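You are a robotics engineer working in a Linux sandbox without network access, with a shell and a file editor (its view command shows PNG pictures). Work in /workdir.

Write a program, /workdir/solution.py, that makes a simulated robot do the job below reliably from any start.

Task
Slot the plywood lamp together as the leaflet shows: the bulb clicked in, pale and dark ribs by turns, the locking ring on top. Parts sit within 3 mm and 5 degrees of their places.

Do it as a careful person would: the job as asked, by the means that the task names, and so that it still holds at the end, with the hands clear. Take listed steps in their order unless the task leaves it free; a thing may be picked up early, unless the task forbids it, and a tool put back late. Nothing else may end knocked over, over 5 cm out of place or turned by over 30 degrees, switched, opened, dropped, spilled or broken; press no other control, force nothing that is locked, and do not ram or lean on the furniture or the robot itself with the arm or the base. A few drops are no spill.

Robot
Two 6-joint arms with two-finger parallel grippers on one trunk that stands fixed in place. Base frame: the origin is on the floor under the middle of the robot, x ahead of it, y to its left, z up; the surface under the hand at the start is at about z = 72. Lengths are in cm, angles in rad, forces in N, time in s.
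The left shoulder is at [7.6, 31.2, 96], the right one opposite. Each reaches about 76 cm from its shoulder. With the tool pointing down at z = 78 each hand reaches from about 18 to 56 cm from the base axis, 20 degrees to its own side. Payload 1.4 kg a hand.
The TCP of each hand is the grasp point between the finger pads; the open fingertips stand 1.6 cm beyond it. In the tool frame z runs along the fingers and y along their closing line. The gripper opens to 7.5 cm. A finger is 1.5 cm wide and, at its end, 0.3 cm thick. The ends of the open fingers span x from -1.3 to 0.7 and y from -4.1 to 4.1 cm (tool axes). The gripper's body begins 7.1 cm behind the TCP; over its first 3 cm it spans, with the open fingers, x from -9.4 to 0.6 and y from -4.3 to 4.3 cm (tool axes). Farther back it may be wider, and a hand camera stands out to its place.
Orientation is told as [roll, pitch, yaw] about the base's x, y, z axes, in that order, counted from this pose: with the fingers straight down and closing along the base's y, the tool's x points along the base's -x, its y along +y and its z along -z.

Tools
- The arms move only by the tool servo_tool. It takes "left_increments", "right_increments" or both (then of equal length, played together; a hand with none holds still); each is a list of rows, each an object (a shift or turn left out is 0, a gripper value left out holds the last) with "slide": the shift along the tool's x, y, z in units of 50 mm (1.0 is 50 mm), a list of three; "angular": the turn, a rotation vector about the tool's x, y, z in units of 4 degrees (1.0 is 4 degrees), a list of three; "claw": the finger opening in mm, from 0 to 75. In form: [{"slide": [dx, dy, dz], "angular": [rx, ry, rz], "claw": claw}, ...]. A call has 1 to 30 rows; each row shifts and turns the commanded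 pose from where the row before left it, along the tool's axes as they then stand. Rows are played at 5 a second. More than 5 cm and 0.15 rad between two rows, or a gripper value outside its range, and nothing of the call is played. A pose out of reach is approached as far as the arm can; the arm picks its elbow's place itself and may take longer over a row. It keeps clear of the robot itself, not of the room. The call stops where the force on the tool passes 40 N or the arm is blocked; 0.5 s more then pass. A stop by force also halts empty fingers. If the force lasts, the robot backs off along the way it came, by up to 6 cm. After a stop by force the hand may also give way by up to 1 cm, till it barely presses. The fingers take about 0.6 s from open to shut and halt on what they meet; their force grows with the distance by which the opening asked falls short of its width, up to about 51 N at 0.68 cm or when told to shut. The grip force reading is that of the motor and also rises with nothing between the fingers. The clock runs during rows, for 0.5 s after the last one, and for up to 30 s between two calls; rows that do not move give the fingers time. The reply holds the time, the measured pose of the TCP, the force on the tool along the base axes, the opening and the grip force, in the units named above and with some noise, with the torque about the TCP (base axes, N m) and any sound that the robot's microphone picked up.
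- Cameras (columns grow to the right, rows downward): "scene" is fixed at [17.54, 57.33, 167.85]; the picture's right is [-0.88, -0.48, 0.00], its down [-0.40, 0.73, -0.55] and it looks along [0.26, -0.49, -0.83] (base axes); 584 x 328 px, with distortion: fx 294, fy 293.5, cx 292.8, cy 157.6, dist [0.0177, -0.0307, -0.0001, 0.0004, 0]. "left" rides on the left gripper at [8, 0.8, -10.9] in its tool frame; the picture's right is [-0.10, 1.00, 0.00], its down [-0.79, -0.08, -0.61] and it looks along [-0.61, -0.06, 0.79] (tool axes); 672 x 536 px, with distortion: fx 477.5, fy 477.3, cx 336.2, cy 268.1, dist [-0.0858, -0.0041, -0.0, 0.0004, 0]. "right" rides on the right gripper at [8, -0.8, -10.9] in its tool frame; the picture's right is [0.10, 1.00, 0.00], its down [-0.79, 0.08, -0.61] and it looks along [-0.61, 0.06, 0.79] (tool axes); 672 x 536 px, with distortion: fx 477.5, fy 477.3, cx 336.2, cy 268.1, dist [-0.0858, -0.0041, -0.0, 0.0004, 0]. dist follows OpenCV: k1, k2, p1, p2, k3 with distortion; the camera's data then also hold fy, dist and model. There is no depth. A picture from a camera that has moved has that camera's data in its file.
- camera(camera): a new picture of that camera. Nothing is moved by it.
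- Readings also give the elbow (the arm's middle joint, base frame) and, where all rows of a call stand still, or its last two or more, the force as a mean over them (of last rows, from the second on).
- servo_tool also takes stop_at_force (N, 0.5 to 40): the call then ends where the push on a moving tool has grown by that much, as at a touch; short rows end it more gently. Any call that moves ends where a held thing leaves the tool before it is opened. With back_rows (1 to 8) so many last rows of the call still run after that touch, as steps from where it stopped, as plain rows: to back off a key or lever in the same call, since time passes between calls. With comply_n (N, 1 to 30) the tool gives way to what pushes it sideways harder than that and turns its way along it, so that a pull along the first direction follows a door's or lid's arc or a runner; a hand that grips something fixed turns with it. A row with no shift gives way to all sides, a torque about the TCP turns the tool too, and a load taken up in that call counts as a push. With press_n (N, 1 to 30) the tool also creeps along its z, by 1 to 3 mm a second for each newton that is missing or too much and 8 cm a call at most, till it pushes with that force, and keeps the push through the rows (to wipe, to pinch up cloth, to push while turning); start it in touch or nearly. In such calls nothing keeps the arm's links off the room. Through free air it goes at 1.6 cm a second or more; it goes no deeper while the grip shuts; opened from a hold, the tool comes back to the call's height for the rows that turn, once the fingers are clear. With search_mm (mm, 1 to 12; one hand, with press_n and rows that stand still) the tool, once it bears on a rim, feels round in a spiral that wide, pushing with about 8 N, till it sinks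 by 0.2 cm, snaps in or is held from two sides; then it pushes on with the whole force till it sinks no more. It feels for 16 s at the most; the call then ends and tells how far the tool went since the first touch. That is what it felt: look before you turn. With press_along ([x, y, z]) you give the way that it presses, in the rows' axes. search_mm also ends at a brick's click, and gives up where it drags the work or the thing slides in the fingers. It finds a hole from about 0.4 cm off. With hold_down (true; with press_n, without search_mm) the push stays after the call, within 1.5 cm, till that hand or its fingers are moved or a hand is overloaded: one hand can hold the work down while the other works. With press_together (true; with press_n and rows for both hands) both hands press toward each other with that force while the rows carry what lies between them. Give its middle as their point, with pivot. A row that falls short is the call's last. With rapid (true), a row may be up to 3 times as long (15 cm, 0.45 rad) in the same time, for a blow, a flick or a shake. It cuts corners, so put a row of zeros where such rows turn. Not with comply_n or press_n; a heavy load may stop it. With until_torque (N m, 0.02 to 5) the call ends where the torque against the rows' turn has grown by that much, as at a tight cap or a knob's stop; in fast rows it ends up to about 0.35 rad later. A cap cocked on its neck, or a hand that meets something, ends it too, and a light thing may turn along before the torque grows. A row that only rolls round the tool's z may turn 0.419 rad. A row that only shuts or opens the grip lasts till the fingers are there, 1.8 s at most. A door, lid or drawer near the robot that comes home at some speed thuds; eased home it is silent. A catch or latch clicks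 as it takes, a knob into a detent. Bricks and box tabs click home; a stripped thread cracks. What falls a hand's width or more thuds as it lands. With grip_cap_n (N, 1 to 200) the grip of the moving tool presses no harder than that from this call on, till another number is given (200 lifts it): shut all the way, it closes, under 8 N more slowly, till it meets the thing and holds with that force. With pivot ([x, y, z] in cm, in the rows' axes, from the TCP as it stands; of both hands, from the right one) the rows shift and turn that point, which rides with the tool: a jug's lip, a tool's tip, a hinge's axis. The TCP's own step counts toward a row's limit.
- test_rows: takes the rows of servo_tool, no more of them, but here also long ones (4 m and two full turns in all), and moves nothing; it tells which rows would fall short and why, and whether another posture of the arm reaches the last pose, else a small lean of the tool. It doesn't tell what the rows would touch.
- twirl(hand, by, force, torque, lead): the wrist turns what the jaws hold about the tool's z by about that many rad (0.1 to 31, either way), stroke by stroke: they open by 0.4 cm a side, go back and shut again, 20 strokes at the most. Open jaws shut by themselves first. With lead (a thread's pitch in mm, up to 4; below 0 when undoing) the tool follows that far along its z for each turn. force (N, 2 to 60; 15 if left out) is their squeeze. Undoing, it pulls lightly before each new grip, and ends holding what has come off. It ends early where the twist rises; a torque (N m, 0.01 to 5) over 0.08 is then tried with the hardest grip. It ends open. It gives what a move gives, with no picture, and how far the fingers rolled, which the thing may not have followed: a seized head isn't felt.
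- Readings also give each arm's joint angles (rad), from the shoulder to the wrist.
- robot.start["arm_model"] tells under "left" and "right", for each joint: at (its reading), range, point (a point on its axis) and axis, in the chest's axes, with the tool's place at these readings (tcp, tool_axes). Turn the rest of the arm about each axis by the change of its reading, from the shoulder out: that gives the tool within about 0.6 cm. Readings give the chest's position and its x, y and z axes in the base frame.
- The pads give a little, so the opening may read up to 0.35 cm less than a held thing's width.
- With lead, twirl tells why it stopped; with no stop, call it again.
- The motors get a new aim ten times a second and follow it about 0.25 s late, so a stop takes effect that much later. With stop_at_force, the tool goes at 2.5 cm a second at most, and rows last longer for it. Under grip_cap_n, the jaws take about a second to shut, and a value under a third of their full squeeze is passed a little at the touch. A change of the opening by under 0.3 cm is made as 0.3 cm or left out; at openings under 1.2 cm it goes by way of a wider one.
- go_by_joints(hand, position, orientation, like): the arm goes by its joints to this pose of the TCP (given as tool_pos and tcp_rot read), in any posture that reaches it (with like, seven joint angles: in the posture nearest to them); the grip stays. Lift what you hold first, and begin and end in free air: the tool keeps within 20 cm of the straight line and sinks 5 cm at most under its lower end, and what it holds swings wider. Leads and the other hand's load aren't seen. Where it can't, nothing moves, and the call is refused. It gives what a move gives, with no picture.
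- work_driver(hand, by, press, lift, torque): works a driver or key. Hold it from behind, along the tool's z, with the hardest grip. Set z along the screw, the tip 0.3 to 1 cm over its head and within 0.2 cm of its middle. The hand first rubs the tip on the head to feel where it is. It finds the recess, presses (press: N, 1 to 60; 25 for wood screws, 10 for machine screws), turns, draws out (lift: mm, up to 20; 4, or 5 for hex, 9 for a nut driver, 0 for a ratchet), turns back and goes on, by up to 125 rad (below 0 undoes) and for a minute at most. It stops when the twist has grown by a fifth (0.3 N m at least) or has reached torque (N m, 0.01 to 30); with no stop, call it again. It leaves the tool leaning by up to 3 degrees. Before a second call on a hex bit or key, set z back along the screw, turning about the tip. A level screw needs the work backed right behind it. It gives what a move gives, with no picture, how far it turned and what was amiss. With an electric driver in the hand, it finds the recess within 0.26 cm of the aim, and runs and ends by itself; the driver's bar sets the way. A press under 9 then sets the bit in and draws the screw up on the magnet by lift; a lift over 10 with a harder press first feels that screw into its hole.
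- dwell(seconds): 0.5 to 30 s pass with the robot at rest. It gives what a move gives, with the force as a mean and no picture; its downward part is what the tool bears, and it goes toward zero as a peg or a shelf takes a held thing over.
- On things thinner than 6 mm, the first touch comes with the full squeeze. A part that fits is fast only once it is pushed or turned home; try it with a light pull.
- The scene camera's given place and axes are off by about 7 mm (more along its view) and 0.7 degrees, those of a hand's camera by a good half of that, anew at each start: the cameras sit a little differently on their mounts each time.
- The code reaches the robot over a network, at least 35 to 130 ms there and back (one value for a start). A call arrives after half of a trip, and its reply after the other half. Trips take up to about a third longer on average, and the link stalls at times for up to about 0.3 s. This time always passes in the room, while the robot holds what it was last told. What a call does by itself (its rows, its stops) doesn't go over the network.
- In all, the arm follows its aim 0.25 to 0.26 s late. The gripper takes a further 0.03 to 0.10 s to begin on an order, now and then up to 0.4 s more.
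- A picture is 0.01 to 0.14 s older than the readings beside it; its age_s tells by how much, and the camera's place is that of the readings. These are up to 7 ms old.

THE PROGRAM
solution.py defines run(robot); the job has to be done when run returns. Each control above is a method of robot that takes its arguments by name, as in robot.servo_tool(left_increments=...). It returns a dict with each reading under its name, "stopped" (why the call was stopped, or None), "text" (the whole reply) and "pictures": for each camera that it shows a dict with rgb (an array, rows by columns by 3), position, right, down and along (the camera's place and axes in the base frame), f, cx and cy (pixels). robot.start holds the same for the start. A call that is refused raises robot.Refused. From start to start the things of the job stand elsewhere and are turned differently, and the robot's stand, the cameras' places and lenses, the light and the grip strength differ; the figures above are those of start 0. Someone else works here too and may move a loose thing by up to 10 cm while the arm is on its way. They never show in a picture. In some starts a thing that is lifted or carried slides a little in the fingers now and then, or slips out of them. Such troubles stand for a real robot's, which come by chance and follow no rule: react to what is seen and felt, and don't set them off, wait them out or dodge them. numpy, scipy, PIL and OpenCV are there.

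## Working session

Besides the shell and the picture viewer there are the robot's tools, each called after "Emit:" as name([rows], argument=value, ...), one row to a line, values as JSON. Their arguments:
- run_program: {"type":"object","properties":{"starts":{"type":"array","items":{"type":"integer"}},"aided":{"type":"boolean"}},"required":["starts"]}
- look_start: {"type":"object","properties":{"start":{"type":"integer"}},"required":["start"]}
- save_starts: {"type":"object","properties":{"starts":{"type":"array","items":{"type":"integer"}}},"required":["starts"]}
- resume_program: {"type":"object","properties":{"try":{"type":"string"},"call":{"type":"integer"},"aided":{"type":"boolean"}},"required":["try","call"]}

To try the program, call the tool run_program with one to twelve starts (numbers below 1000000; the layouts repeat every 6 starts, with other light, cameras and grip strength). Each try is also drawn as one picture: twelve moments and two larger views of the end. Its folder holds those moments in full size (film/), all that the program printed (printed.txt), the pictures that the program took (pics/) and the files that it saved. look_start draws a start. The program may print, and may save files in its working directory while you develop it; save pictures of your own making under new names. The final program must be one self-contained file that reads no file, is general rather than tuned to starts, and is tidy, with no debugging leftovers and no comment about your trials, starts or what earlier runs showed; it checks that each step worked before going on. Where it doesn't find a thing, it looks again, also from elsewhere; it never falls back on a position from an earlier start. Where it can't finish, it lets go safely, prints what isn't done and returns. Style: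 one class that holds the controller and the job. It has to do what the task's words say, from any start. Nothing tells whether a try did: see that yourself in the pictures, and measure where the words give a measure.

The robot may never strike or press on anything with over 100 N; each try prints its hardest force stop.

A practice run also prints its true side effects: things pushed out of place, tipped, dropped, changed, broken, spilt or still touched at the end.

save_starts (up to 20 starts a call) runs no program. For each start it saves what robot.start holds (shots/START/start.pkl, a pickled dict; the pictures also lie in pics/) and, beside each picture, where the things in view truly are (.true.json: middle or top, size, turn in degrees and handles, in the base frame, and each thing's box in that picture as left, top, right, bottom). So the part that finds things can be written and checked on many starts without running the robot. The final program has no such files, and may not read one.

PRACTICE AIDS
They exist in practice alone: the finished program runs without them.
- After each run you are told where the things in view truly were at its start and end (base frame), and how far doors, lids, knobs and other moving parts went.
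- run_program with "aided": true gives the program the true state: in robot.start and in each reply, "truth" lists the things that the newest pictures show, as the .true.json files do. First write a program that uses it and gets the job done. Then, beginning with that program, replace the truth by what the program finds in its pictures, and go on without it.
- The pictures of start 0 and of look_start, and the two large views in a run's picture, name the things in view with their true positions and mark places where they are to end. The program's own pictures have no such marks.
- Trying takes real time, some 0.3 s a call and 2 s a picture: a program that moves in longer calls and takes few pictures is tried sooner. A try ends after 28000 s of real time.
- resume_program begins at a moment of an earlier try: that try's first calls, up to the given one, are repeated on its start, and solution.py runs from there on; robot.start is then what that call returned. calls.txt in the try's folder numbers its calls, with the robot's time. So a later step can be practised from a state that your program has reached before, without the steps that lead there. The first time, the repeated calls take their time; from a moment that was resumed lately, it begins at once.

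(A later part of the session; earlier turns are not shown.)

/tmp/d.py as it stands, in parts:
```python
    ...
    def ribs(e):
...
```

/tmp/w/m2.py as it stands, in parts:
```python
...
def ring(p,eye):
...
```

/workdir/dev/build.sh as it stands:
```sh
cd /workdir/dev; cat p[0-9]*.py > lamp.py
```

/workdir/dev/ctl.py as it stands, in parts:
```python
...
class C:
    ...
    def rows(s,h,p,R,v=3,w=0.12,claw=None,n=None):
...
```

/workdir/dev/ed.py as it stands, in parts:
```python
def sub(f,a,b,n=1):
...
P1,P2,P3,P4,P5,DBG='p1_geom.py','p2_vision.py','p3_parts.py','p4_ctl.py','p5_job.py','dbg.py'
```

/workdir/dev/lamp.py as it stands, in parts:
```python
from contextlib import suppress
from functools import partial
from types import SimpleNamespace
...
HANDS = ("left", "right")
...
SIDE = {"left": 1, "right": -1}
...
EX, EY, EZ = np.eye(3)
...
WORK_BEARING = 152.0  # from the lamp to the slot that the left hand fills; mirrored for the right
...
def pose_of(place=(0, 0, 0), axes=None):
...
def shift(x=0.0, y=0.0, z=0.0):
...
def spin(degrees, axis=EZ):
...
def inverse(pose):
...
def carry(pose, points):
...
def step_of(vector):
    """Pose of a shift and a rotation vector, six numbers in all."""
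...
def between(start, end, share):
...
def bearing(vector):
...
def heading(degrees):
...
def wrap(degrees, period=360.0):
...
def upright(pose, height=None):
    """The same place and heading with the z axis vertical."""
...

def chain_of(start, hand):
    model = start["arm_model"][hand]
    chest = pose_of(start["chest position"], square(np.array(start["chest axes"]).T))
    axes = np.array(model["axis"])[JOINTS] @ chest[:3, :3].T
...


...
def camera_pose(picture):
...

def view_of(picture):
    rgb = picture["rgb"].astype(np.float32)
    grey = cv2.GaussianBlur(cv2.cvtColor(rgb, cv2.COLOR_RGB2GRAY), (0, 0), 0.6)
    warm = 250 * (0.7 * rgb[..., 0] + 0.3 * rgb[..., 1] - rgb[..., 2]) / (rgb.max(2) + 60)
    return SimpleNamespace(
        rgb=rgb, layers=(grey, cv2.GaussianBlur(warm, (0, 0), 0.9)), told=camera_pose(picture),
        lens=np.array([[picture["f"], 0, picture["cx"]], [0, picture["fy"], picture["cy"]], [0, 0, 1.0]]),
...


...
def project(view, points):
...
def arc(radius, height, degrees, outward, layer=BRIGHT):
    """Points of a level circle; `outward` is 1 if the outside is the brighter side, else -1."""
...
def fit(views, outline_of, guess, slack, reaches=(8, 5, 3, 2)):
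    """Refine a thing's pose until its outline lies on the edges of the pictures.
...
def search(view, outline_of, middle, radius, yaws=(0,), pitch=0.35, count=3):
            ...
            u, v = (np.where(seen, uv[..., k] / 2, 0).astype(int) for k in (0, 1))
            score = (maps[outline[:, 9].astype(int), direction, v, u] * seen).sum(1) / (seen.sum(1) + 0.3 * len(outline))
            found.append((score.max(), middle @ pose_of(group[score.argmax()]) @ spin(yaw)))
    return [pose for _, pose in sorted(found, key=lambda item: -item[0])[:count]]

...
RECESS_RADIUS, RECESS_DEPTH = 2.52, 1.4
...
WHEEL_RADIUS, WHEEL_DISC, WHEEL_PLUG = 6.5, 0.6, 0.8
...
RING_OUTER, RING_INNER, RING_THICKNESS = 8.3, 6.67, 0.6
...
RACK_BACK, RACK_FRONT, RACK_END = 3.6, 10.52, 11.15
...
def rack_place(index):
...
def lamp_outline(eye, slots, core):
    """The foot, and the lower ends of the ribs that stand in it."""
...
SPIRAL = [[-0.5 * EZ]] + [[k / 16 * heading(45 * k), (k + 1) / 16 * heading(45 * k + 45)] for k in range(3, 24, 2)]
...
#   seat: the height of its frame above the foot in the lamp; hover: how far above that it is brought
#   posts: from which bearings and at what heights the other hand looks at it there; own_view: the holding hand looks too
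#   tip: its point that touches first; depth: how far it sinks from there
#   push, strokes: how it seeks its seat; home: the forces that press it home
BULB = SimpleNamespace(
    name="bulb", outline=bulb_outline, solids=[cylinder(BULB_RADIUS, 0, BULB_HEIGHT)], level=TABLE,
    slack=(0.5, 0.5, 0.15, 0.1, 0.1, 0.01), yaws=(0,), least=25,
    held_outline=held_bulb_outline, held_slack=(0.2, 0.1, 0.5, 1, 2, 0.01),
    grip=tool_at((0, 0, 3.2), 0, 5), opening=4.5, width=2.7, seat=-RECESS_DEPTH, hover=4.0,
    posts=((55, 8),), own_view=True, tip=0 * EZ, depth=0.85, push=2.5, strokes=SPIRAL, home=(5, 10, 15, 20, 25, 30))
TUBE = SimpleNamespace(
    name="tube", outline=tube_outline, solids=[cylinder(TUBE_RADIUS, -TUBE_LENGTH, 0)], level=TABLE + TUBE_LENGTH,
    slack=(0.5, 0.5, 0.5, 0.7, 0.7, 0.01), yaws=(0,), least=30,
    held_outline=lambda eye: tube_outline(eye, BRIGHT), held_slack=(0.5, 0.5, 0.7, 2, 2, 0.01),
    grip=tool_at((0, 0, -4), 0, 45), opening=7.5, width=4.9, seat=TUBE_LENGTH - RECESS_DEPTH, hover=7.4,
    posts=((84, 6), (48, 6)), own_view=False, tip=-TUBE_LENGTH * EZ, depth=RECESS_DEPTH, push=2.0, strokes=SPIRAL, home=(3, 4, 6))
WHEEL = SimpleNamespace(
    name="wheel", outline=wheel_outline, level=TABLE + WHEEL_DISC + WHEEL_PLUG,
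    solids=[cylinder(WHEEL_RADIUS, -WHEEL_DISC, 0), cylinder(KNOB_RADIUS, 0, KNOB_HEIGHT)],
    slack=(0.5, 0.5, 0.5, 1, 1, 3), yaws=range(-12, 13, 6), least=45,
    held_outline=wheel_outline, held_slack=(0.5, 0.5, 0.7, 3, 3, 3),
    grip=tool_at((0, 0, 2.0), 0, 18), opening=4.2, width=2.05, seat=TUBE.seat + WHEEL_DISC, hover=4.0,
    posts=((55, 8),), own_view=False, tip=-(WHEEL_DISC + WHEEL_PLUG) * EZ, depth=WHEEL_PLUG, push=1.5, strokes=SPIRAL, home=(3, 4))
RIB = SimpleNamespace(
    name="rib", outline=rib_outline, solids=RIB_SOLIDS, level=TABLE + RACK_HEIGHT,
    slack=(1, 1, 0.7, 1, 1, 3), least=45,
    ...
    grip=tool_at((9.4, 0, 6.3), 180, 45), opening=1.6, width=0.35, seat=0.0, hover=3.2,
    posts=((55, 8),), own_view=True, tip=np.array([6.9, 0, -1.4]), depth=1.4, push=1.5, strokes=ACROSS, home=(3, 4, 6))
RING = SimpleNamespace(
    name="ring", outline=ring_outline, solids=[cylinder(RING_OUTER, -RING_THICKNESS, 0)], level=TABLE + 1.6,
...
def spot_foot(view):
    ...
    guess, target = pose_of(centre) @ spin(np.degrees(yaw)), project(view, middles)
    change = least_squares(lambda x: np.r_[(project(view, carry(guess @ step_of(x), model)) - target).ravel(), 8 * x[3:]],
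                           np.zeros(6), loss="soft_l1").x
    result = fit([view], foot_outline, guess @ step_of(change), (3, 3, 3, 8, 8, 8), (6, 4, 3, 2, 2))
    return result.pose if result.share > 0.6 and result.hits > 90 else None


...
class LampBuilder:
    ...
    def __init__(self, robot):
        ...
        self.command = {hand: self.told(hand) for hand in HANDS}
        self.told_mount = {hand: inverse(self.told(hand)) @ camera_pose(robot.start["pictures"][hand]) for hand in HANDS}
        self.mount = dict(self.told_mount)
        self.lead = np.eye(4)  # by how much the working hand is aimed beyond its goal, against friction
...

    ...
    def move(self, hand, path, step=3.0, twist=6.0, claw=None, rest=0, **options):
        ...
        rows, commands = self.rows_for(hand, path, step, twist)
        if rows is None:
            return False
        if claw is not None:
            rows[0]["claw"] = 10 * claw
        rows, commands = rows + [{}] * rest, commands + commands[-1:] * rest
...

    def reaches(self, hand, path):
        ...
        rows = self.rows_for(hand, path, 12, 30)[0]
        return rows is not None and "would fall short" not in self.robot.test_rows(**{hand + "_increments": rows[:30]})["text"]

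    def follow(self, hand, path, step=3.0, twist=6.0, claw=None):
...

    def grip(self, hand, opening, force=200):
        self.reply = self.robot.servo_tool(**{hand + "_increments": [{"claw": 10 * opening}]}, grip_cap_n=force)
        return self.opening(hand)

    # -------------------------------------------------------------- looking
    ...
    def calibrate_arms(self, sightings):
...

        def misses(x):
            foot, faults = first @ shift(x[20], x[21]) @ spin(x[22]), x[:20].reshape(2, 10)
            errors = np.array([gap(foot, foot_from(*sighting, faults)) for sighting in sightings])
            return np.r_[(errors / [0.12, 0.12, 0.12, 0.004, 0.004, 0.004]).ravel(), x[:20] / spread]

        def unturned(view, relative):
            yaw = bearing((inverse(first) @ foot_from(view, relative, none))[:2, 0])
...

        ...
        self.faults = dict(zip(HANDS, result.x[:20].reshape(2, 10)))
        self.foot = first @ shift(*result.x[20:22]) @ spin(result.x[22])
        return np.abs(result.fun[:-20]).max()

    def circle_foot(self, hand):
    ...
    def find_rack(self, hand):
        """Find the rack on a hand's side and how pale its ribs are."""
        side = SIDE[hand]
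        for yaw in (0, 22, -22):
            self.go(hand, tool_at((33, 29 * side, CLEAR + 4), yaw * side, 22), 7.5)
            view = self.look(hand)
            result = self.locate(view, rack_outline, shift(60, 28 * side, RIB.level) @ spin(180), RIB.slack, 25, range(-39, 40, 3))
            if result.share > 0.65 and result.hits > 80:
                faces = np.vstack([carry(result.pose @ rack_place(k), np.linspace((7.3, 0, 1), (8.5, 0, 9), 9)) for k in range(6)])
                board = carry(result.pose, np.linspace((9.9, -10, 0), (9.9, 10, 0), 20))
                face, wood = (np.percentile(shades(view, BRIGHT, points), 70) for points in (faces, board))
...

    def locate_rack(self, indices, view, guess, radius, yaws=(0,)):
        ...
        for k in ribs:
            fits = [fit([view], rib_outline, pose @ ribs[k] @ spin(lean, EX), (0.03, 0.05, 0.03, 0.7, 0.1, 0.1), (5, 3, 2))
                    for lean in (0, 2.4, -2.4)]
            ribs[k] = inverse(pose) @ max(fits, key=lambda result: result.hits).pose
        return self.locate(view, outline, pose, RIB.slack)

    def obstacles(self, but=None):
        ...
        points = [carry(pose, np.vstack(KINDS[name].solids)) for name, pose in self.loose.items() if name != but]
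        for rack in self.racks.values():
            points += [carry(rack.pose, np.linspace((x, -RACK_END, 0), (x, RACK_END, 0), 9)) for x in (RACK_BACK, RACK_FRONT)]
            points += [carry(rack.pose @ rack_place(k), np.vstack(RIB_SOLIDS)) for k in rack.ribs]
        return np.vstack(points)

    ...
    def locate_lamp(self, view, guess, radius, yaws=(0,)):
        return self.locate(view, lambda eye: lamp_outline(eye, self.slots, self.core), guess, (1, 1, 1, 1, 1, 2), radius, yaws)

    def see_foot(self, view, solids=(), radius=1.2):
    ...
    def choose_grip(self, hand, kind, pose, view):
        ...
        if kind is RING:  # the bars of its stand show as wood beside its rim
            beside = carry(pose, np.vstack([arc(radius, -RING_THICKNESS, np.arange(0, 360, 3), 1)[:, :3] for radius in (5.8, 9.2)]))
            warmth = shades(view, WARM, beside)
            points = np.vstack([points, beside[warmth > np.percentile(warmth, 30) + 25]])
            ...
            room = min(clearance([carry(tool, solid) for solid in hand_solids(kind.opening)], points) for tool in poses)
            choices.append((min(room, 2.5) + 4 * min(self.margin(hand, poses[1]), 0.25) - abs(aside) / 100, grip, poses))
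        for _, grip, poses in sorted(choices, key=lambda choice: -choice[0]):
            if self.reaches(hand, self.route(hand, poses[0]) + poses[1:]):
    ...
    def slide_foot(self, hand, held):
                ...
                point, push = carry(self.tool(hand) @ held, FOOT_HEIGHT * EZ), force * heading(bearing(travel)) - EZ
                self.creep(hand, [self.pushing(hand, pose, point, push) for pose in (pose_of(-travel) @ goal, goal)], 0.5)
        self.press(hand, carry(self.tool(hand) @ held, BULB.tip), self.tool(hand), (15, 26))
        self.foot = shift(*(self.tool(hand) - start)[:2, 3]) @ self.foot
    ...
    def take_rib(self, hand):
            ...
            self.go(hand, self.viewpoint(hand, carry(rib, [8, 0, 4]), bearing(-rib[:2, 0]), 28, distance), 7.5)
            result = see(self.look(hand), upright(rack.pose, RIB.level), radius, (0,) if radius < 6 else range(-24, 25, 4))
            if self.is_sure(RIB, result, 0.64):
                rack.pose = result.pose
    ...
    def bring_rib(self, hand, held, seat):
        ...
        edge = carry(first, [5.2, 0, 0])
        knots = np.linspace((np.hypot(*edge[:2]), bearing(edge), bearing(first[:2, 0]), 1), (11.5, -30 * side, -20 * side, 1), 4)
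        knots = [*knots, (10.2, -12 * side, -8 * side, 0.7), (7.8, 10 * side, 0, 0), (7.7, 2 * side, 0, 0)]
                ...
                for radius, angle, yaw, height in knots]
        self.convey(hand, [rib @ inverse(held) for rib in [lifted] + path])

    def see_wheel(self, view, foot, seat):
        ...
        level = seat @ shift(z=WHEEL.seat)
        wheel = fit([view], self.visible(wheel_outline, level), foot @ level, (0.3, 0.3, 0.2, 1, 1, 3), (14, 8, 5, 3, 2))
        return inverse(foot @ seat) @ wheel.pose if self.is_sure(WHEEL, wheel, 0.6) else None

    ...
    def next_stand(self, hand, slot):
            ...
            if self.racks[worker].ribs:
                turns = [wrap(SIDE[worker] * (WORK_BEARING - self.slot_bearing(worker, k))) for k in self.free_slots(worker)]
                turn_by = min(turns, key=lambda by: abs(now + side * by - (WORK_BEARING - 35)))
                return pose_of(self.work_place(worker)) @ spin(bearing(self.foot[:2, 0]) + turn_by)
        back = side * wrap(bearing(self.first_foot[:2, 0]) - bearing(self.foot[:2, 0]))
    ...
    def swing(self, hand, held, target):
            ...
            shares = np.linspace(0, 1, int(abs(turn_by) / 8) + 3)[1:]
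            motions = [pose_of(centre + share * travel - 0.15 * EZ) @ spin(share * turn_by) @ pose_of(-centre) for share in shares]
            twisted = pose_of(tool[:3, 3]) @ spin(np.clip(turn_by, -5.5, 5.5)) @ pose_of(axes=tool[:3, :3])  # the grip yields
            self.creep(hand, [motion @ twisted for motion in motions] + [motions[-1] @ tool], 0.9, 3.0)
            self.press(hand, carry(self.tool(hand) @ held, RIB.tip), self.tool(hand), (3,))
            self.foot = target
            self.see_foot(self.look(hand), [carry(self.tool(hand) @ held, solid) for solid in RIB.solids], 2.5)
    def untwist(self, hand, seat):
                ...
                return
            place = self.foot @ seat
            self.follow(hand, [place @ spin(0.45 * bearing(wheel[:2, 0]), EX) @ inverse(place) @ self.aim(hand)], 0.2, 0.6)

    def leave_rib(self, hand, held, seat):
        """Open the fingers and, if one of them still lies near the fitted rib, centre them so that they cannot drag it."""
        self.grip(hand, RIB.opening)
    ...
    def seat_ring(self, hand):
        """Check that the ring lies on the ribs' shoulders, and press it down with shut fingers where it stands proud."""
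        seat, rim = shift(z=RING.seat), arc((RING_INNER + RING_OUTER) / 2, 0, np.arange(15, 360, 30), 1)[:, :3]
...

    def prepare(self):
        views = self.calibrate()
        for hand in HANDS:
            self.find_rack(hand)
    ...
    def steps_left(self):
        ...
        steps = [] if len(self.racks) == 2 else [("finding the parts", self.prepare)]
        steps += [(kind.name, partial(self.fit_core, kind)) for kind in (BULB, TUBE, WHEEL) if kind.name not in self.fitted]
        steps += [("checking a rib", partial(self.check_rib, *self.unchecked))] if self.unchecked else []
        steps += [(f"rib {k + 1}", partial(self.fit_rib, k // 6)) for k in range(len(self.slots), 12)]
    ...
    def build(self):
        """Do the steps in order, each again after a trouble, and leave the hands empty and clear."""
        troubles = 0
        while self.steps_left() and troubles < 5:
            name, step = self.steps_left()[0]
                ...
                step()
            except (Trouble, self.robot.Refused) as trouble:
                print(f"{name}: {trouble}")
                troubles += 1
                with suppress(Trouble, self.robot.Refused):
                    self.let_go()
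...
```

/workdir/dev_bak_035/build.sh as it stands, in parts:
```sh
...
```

```bash
cd /workdir/dev && cat ed.py && python3 - <<'E'
from ed import *
sub(P1,'from contextlib import suppress\n','''"""Slot the plywood lamp together: bulb, tube, wheel, six pale ribs, six dark ribs, locking ring.

Every part is found by fitting its outline to the edges in the hand cameras' pictures. Pictures of the
lamp's foot first give the faults of both arms. Then one hand fits a part while the other watches it
from the side. Each hand fills the slot that faces it, and turns the lamp by that rib for the next one.

Lengths are in cm and forces in N; angles are in degrees, but those of joints and rotation vectors in rad.
"""
from contextlib import suppress
''')
sub(P1,'def chain_of(start, hand):\n','def chain_of(start, hand):\n    """An arm\'s joint axes and tool pose in the base frame, at the joint angles `zero`."""\n')
sub(P2,'def view_of(picture):\n','def view_of(picture):\n    """A picture\'s brightness and warmth, with its lens and the place that the robot tells for it."""\n')
sub(P2,'        rgb=rgb, layers=','        layers=')
sub(P2,'''            score = (maps[outline[:, 9].astype(int), direction, v, u] * seen).sum(1) / (seen.sum(1) + 0.3 * len(outline))
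''','''            responses = maps[outline[:, 9].astype(int), direction, v, u] * seen
            score = responses.sum(1) / (seen.sum(1) + 0.3 * len(outline))
''')
sub(P3,'''#   posts: from which bearings and at what heights the other hand looks at it there; own_view: the holding hand looks too
''','''#   posts: from which bearings and at what heights the other hand looks at it there
#   own_view: whether the holding hand looks too
''')
sub(P3,'''    posts=((55, 8),), own_view=True, tip=0 * EZ, depth=0.85, push=2.5, strokes=SPIRAL, home=(5, 10, 15, 20, 25, 30))''',
'''    posts=((55, 8),), own_view=True, tip=0 * EZ, depth=0.85,
    push=2.5, strokes=SPIRAL, home=(5, 10, 15, 20, 25, 30))''')
sub(P3,'depth=RECESS_DEPTH, push=2.0,','depth=RECESS_DEPTH,\n    push=2.0,')
sub(P3,'depth=WHEEL_PLUG, push=1.5,','depth=WHEEL_PLUG,\n    push=1.5,')
sub(P3,'depth=1.4, push=1.5,','depth=1.4,\n    push=1.5,')
sub(P3,'''    change = least_squares(lambda x: np.r_[(project(view, carry(guess @ step_of(x), model)) - target).ravel(), 8 * x[3:]],
                           np.zeros(6), loss="soft_l1").x
''','''
    def misses(x):
        return np.r_[(project(view, carry(guess @ step_of(x), model)) - target).ravel(), 8 * x[3:]]

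    change = least_squares(misses, np.zeros(6), loss="soft_l1").x
''')
sub(P4,'''        self.told_mount = {hand: inverse(self.told(hand)) @ camera_pose(robot.start["pictures"][hand]) for hand in HANDS}
''','''        pictures = robot.start["pictures"]
        self.told_mount = {hand: inverse(self.told(hand)) @ camera_pose(pictures[hand]) for hand in HANDS}
''')
sub(P4,'''        return rows is not None and "would fall short" not in self.robot.test_rows(**{hand + "_increments": rows[:30]})["text"]
''','''        if rows is None:
            return False
        return "would fall short" not in self.robot.test_rows(**{hand + "_increments": rows[:30]})["text"]
''')
sub(P4,'''    def grip(self, hand, opening, force=200):
        self.reply = self.robot.servo_tool(**{hand + "_increments": [{"claw": 10 * opening}]}, grip_cap_n=force)
        return self.opening(hand)
''','''    def grip(self, hand, opening):
        self.reply = self.robot.servo_tool(**{hand + "_increments": [{"claw": 10 * opening}]}, grip_cap_n=200)
''')
sub(P4,'''        self.foot = first @ shift(*result.x[20:22]) @ spin(result.x[22])
        return np.abs(result.fun[:-20]).max()
''','''        self.foot = first @ shift(*result.x[20:22]) @ spin(result.x[22])
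''')
sub(P5,'''        side = SIDE[hand]
        for yaw in (0, 22, -22):''','''        side = SIDE[hand]
        region = shift(60, 28 * side, RIB.level) @ spin(180)
        streak = np.linspace((7.3, 0, 1), (8.5, 0, 9), 9)  # up a rib's face
        for yaw in (0, 22, -22):''')
sub(P5,'rack_outline, shift(60, 28 * side, RIB.level) @ spin(180), RIB.slack','rack_outline, region, RIB.slack')
sub(P5,'rack_place(k), np.linspace((7.3, 0, 1), (8.5, 0, 9), 9)) for k','rack_place(k), streak) for k')
sub(P5,'''            fits = [fit([view], rib_outline, pose @ ribs[k] @ spin(lean, EX), (0.03, 0.05, 0.03, 0.7, 0.1, 0.1), (5, 3, 2))
                    for lean in (0, 2.4, -2.4)]
''','''            guesses = [pose @ ribs[k] @ spin(lean, EX) for lean in (0, 2.4, -2.4)]
            fits = [fit([view], rib_outline, start, (0.03, 0.05, 0.03, 0.7, 0.1, 0.1), (5, 3, 2)) for start in guesses]
''')
sub(P5,'''        for rack in self.racks.values():
            points += [carry(rack.pose, np.linspace((x, -RACK_END, 0), (x, RACK_END, 0), 9)) for x in (RACK_BACK, RACK_FRONT)]
''','''        edges = [np.linspace((x, -RACK_END, 0), (x, RACK_END, 0), 9) for x in (RACK_BACK, RACK_FRONT)]
        for rack in self.racks.values():
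            points += [carry(rack.pose, edge) for edge in edges]
''')
sub(P5,'''        return self.locate(view, lambda eye: lamp_outline(eye, self.slots, self.core), guess, (1, 1, 1, 1, 1, 2), radius, yaws)
''','''        outline = partial(lamp_outline, slots=self.slots, core=self.core)
        return self.locate(view, outline, guess, (1, 1, 1, 1, 1, 2), radius, yaws)
''')
sub(P5,'''            view = self.look(hand)
            with suppress(Trouble):
                foot = self.see_foot(view, [carry(self.foot @ start, solid) for start in starts for solid in kind.solids])
''','''            view = self.look(hand)
            solids = [carry(self.foot @ start, solid) for start in starts for solid in kind.solids]
            with suppress(Trouble):
                foot = self.see_foot(view, solids)
''')
sub(P5,'''            beside = carry(pose, np.vstack([arc(radius, -RING_THICKNESS, np.arange(0, 360, 3), 1)[:, :3] for radius in (5.8, 9.2)]))
''','''            circles = [arc(radius, -RING_THICKNESS, np.arange(0, 360, 3), 1)[:, :3] for radius in (5.8, 9.2)]
            beside = carry(pose, np.vstack(circles))
''')
sub(P5,'''            choices.append((min(room, 2.5) + 4 * min(self.margin(hand, poses[1]), 0.25) - abs(aside) / 100, grip, poses))
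''','''            merit = min(room, 2.5) + 4 * min(self.margin(hand, poses[1]), 0.25) - abs(aside) / 100
            choices.append((merit, grip, poses))
''')
sub(P5,'''                self.creep(hand, [self.pushing(hand, pose, point, push) for pose in (pose_of(-travel) @ goal, goal)], 0.5)
''','''                path = [self.pushing(hand, pose, point, push) for pose in (pose_of(-travel) @ goal, goal)]
                self.creep(hand, path, 0.5)
''')
sub(P5,'''            result = see(self.look(hand), upright(rack.pose, RIB.level), radius, (0,) if radius < 6 else range(-24, 25, 4))
''','''            yaws = (0,) if radius < 6 else range(-24, 25, 4)
            result = see(self.look(hand), upright(rack.pose, RIB.level), radius, yaws)
''')
between(P5,'        knots = np.linspace((np.hypot(*edge','        self.convey(hand, [rib @ inverse(held) for rib in','''        # Each knot: the distance and the bearing of the rib's inner edge, the rib's yaw, and its height above hovering.
        start = np.hypot(*edge[:2]), bearing(edge), bearing(first[:2, 0]), 1
        knots = [*np.linspace(start, (11.5, -30 * side, -20 * side, 1), 4),
                 (10.2, -12 * side, -8 * side, 0.7), (7.8, 10 * side, 0, 0), (7.7, 2 * side, 0, 0)]
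        hovering = self.foot @ seat @ shift(z=RIB.hover)
        path = [hovering @ pose_of(radius * heading(angle) + height * EZ) @ spin(yaw) @ shift(-5.2)
                for radius, angle, yaw, height in knots]
''')
sub(P5,'''        wheel = fit([view], self.visible(wheel_outline, level), foot @ level, (0.3, 0.3, 0.2, 1, 1, 3), (14, 8, 5, 3, 2))
''','''        outline = self.visible(wheel_outline, level)
        wheel = fit([view], outline, foot @ level, (0.3, 0.3, 0.2, 1, 1, 3), (14, 8, 5, 3, 2))
''')
sub(P5,'''                turns = [wrap(SIDE[worker] * (WORK_BEARING - self.slot_bearing(worker, k))) for k in self.free_slots(worker)]
''','''                turns = [wrap(SIDE[worker] * (WORK_BEARING - self.slot_bearing(worker, k)))
                         for k in self.free_slots(worker)]
''')
sub(P5,'''            motions = [pose_of(centre + share * travel - 0.15 * EZ) @ spin(share * turn_by) @ pose_of(-centre) for share in shares]
            twisted = pose_of(tool[:3, 3]) @ spin(np.clip(turn_by, -5.5, 5.5)) @ pose_of(axes=tool[:3, :3])  # the grip yields
''','''            motions = [pose_of(centre + share * travel - 0.15 * EZ) @ spin(share * turn_by) @ pose_of(-centre)
                       for share in shares]
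            give = np.clip(turn_by, -5.5, 5.5)  # by so much the grip and the arm yield to the turn
            twisted = pose_of(tool[:3, 3]) @ spin(give) @ pose_of(axes=tool[:3, :3])
''')
sub(P5,'''            place = self.foot @ seat
            self.follow(hand, [place @ spin(0.45 * bearing(wheel[:2, 0]), EX) @ inverse(place) @ self.aim(hand)], 0.2, 0.6)
''','''            place, lean = self.foot @ seat, spin(0.45 * bearing(wheel[:2, 0]), EX)
            self.follow(hand, [place @ lean @ inverse(place) @ self.aim(hand)], 0.2, 0.6)
''')
sub(P5,'Open the fingers and, if one of them still lies near the fitted rib, centre them so that they cannot drag it.','Open the fingers and, if one of them lies near the fitted rib, centre them before they go.')
sub(P5,"Check that the ring lies on the ribs' shoulders, and press it down with shut fingers where it stands proud.","Check that the ring lies on the ribs' shoulders; press it down with shut fingers where it stands proud.")
sub(P5,'''        steps += [(kind.name, partial(self.fit_core, kind)) for kind in (BULB, TUBE, WHEEL) if kind.name not in self.fitted]
''','''        steps += [(kind.name, partial(self.fit_core, kind)) for kind in (BULB, TUBE, WHEEL)[len(self.fitted):]]
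''')
sub(P5,'    def prepare(self):\n','    def prepare(self):\n        """Calibrate the arms, and find both racks and every loose part."""\n')
sub(P5,'        troubles = 0\n','        troubles, failures = 0, (Trouble, ValueError, self.robot.Refused)\n')
sub(P5,'except (Trouble, self.robot.Refused) as trouble:','except failures as trouble:')
s=open(P5).read().replace('suppress(Trouble, self.robot.Refused)','suppress(*failures)'); open(P5,'w').write(s)
E
sh build.sh; python3 lint.py lamp.py; grep -n "self.grip(" lamp.py; grep -n "\.rgb\|calibrate_arms" lamp.py dbg.py | cut -c1-160; wc -l lamp.py
```

```text
def sub(f,a,b,n=1):
    f='/workdir/dev/'+f; s=open(f).read(); assert s.count(a)>=1,(f,a); open(f,'w').write(s.replace(a,b) if n==0 else s.replace(a,b,n))
def between(f,a,b,new):
    f='/workdir/dev/'+f; s=open(f).read(); i=s.index(a); j=s.index(b,i) if b else len(s); open(f,'w').write(s[:i]+new+s[j:])
P1,P2,P3,P4,P5,DBG='p1_geom.py','p2_vision.py','p3_parts.py','p4_ctl.py','p5_job.py','dbg.py'
UNUSED METHOD __init__
UNUSED run
NODOC __init__ 676
1113:            self.grip(hand, 0)
1117:            self.grip(hand, kind.opening)
1150:        self.grip(hand, 3.4 if kind is BULB else kind.opening)  # beside the bulb the fingers stand in the foot's recess
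1422:        self.grip(hand, RIB.opening)
1475:        self.grip(hand, RING.width + 0.7)
lamp.py:852:    def calibrate_arms(self, sightings):
lamp.py:903:        self.calibrate_arms(sightings)
dbg.py:136:    im=v.rgb.astype(np.uint8)[...,::-1].copy()
dbg.py:162:        im=v.rgb.astype(np.uint8)[...,::-1].copy(); im=np.clip(255*(im/255.)**0.7,0,255).astype(np.uint8)
1535 lamp.py
```

```bash
cd /workdir/dev && sed -n 126,134p dbg.py; cp lamp.py ../solution.py; cd ..; python3 -c "import solution"; sed -n 660,700p solution.py; echo ...; sed -n 1500,1535p solution.py; grep -nE "open\(|pickle|print\(|start [0-9]|run [0-9]|TODO|debug" solution.py
```

```text
        if not ok: log('  not reachable',hand,xyz(path[-1]))
        return ok
    def true(s,name,k=0): return [x for x in s.robot.truth if x['name']==name][k]
def loadview(run,n):
    import glob
    p=pickle.load(open(sorted(glob.glob('/workdir/runs/'+run+'*'))[-1]+'/'+(n if isinstance(n,str) else 'v%04d'%n)+'.pkl','rb'))
    v=view_of(p); v.pose=p['pose']; v.tool=p['tool']; v.truth=p['truth']; v.opening=p['opening']; v.hand=p['hand']; v.joints=p['joints']
    v.free[GRIPPER_ROW:]=0; v.other=p.get('other',[]); v.slots=p.get('slots'); v.core=p.get('core'); v.foot=p.get('foot')
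    return covered(v,v.other+[carry(v.tool,s) for s in finger_solids(v.opening)],5)
    def misses(x):
        return np.r_[(project(view, carry(guess @ step_of(x), model)) - target).ravel(), 8 * x[3:]]

    change = least_squares(misses, np.zeros(6), loss="soft_l1").x
    result = fit([view], foot_outline, guess @ step_of(change), (3, 3, 3, 8, 8, 8), (6, 4, 3, 2, 2))
    return result.pose if result.share > 0.6 and result.hits > 90 else None


Trouble = RuntimeError


class LampBuilder:
    """Drives both arms, keeps track of the parts and builds the lamp.

    Poses are true poses in the base frame; `told` marks what the robot itself reports."""

    def __init__(self, robot):
        self.robot = robot
        self.reply = robot.start
        self.chain = {hand: chain_of(robot.start, hand) for hand in HANDS}
        self.faults = {hand: np.zeros(10) for hand in HANDS}
        self.command = {hand: self.told(hand) for hand in HANDS}
        pictures = robot.start["pictures"]
        self.told_mount = {hand: inverse(self.told(hand)) @ camera_pose(pictures[hand]) for hand in HANDS}
        self.mount = dict(self.told_mount)
        self.lead = np.eye(4)  # by how much the working hand is aimed beyond its goal, against friction
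        self.foot = shift(42, 0, TABLE + FOOT_HEIGHT)
        self.first_foot = self.foot
        self.loose = {}  # where each part that is still to be picked was last seen, by name
        self.racks = {}  # on each hand's side: its pose, and its ribs from the lamp outward
        self.fitted = []  # the names of the parts that are in the lamp, ribs apart
        self.slots = []  # of the foot, that hold a rib
        self.unchecked = None  # the hand and the slot of a rib that is fitted but has not been looked at yet
        self.load = None  # the part in a hand: that hand, the part's kind and the way it has come
        self.watched = None  # the last view of a held part from the other hand

    @property
    def core(self):
        return CORE[:len(self.fitted)]

    # -------------------------------------------------------------- moving
...
        for hand in HANDS:
            self.find_rack(hand)
        for kind in KINDS.values():
            self.survey(kind, views)
            if kind.name not in self.loose:
                self.sweep(kind)

    def steps_left(self):
        """The leaflet's steps that are not done yet, each with its name."""
        steps = [] if len(self.racks) == 2 else [("finding the parts", self.prepare)]
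        steps += [(kind.name, partial(self.fit_core, kind)) for kind in (BULB, TUBE, WHEEL)[len(self.fitted):]]
        steps += [("checking a rib", partial(self.check_rib, *self.unchecked))] if self.unchecked else []
        steps += [(f"rib {k + 1}", partial(self.fit_rib, k // 6)) for k in range(len(self.slots), 12)]
        return steps + [(RING.name, self.lay_ring)] * (RING.name not in self.fitted)

    def build(self):
        """Do the steps in order, each again after a trouble, and leave the hands empty and clear."""
        troubles, failures = 0, (Trouble, ValueError, self.robot.Refused)
        while self.steps_left() and troubles < 5:
            name, step = self.steps_left()[0]
            try:
                step()
            except failures as trouble:
                print(f"{name}: {trouble}")
                troubles += 1
                with suppress(*failures):
                    self.let_go()
        for hand in sorted(HANDS, key=lambda hand: -self.tool(hand)[2, 3]):
            with suppress(*failures):
                self.park(hand)
        left = ", ".join(name for name, _ in self.steps_left())
        print(f"Not done: {left}." if left else "The lamp is built.")


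def run(robot):
    LampBuilder(robot).build()
1523:                print(f"{name}: {trouble}")
1531:        print(f"Not done: {left}." if left else "The lamp is built.")
```

```bash
cd /workdir && sed -i "s/v=view_of(p); v.pose=/v=view_of(p); v.rgb=p['rgb'].astype(np.float32); v.pose=/" dev/dbg.py && md5sum solution.py dev/lamp.py
```

```text
546e04e6b7bf7bdc5135320f54c94884  solution.py
546e04e6b7bf7bdc5135320f54c94884  dev/lamp.py
```

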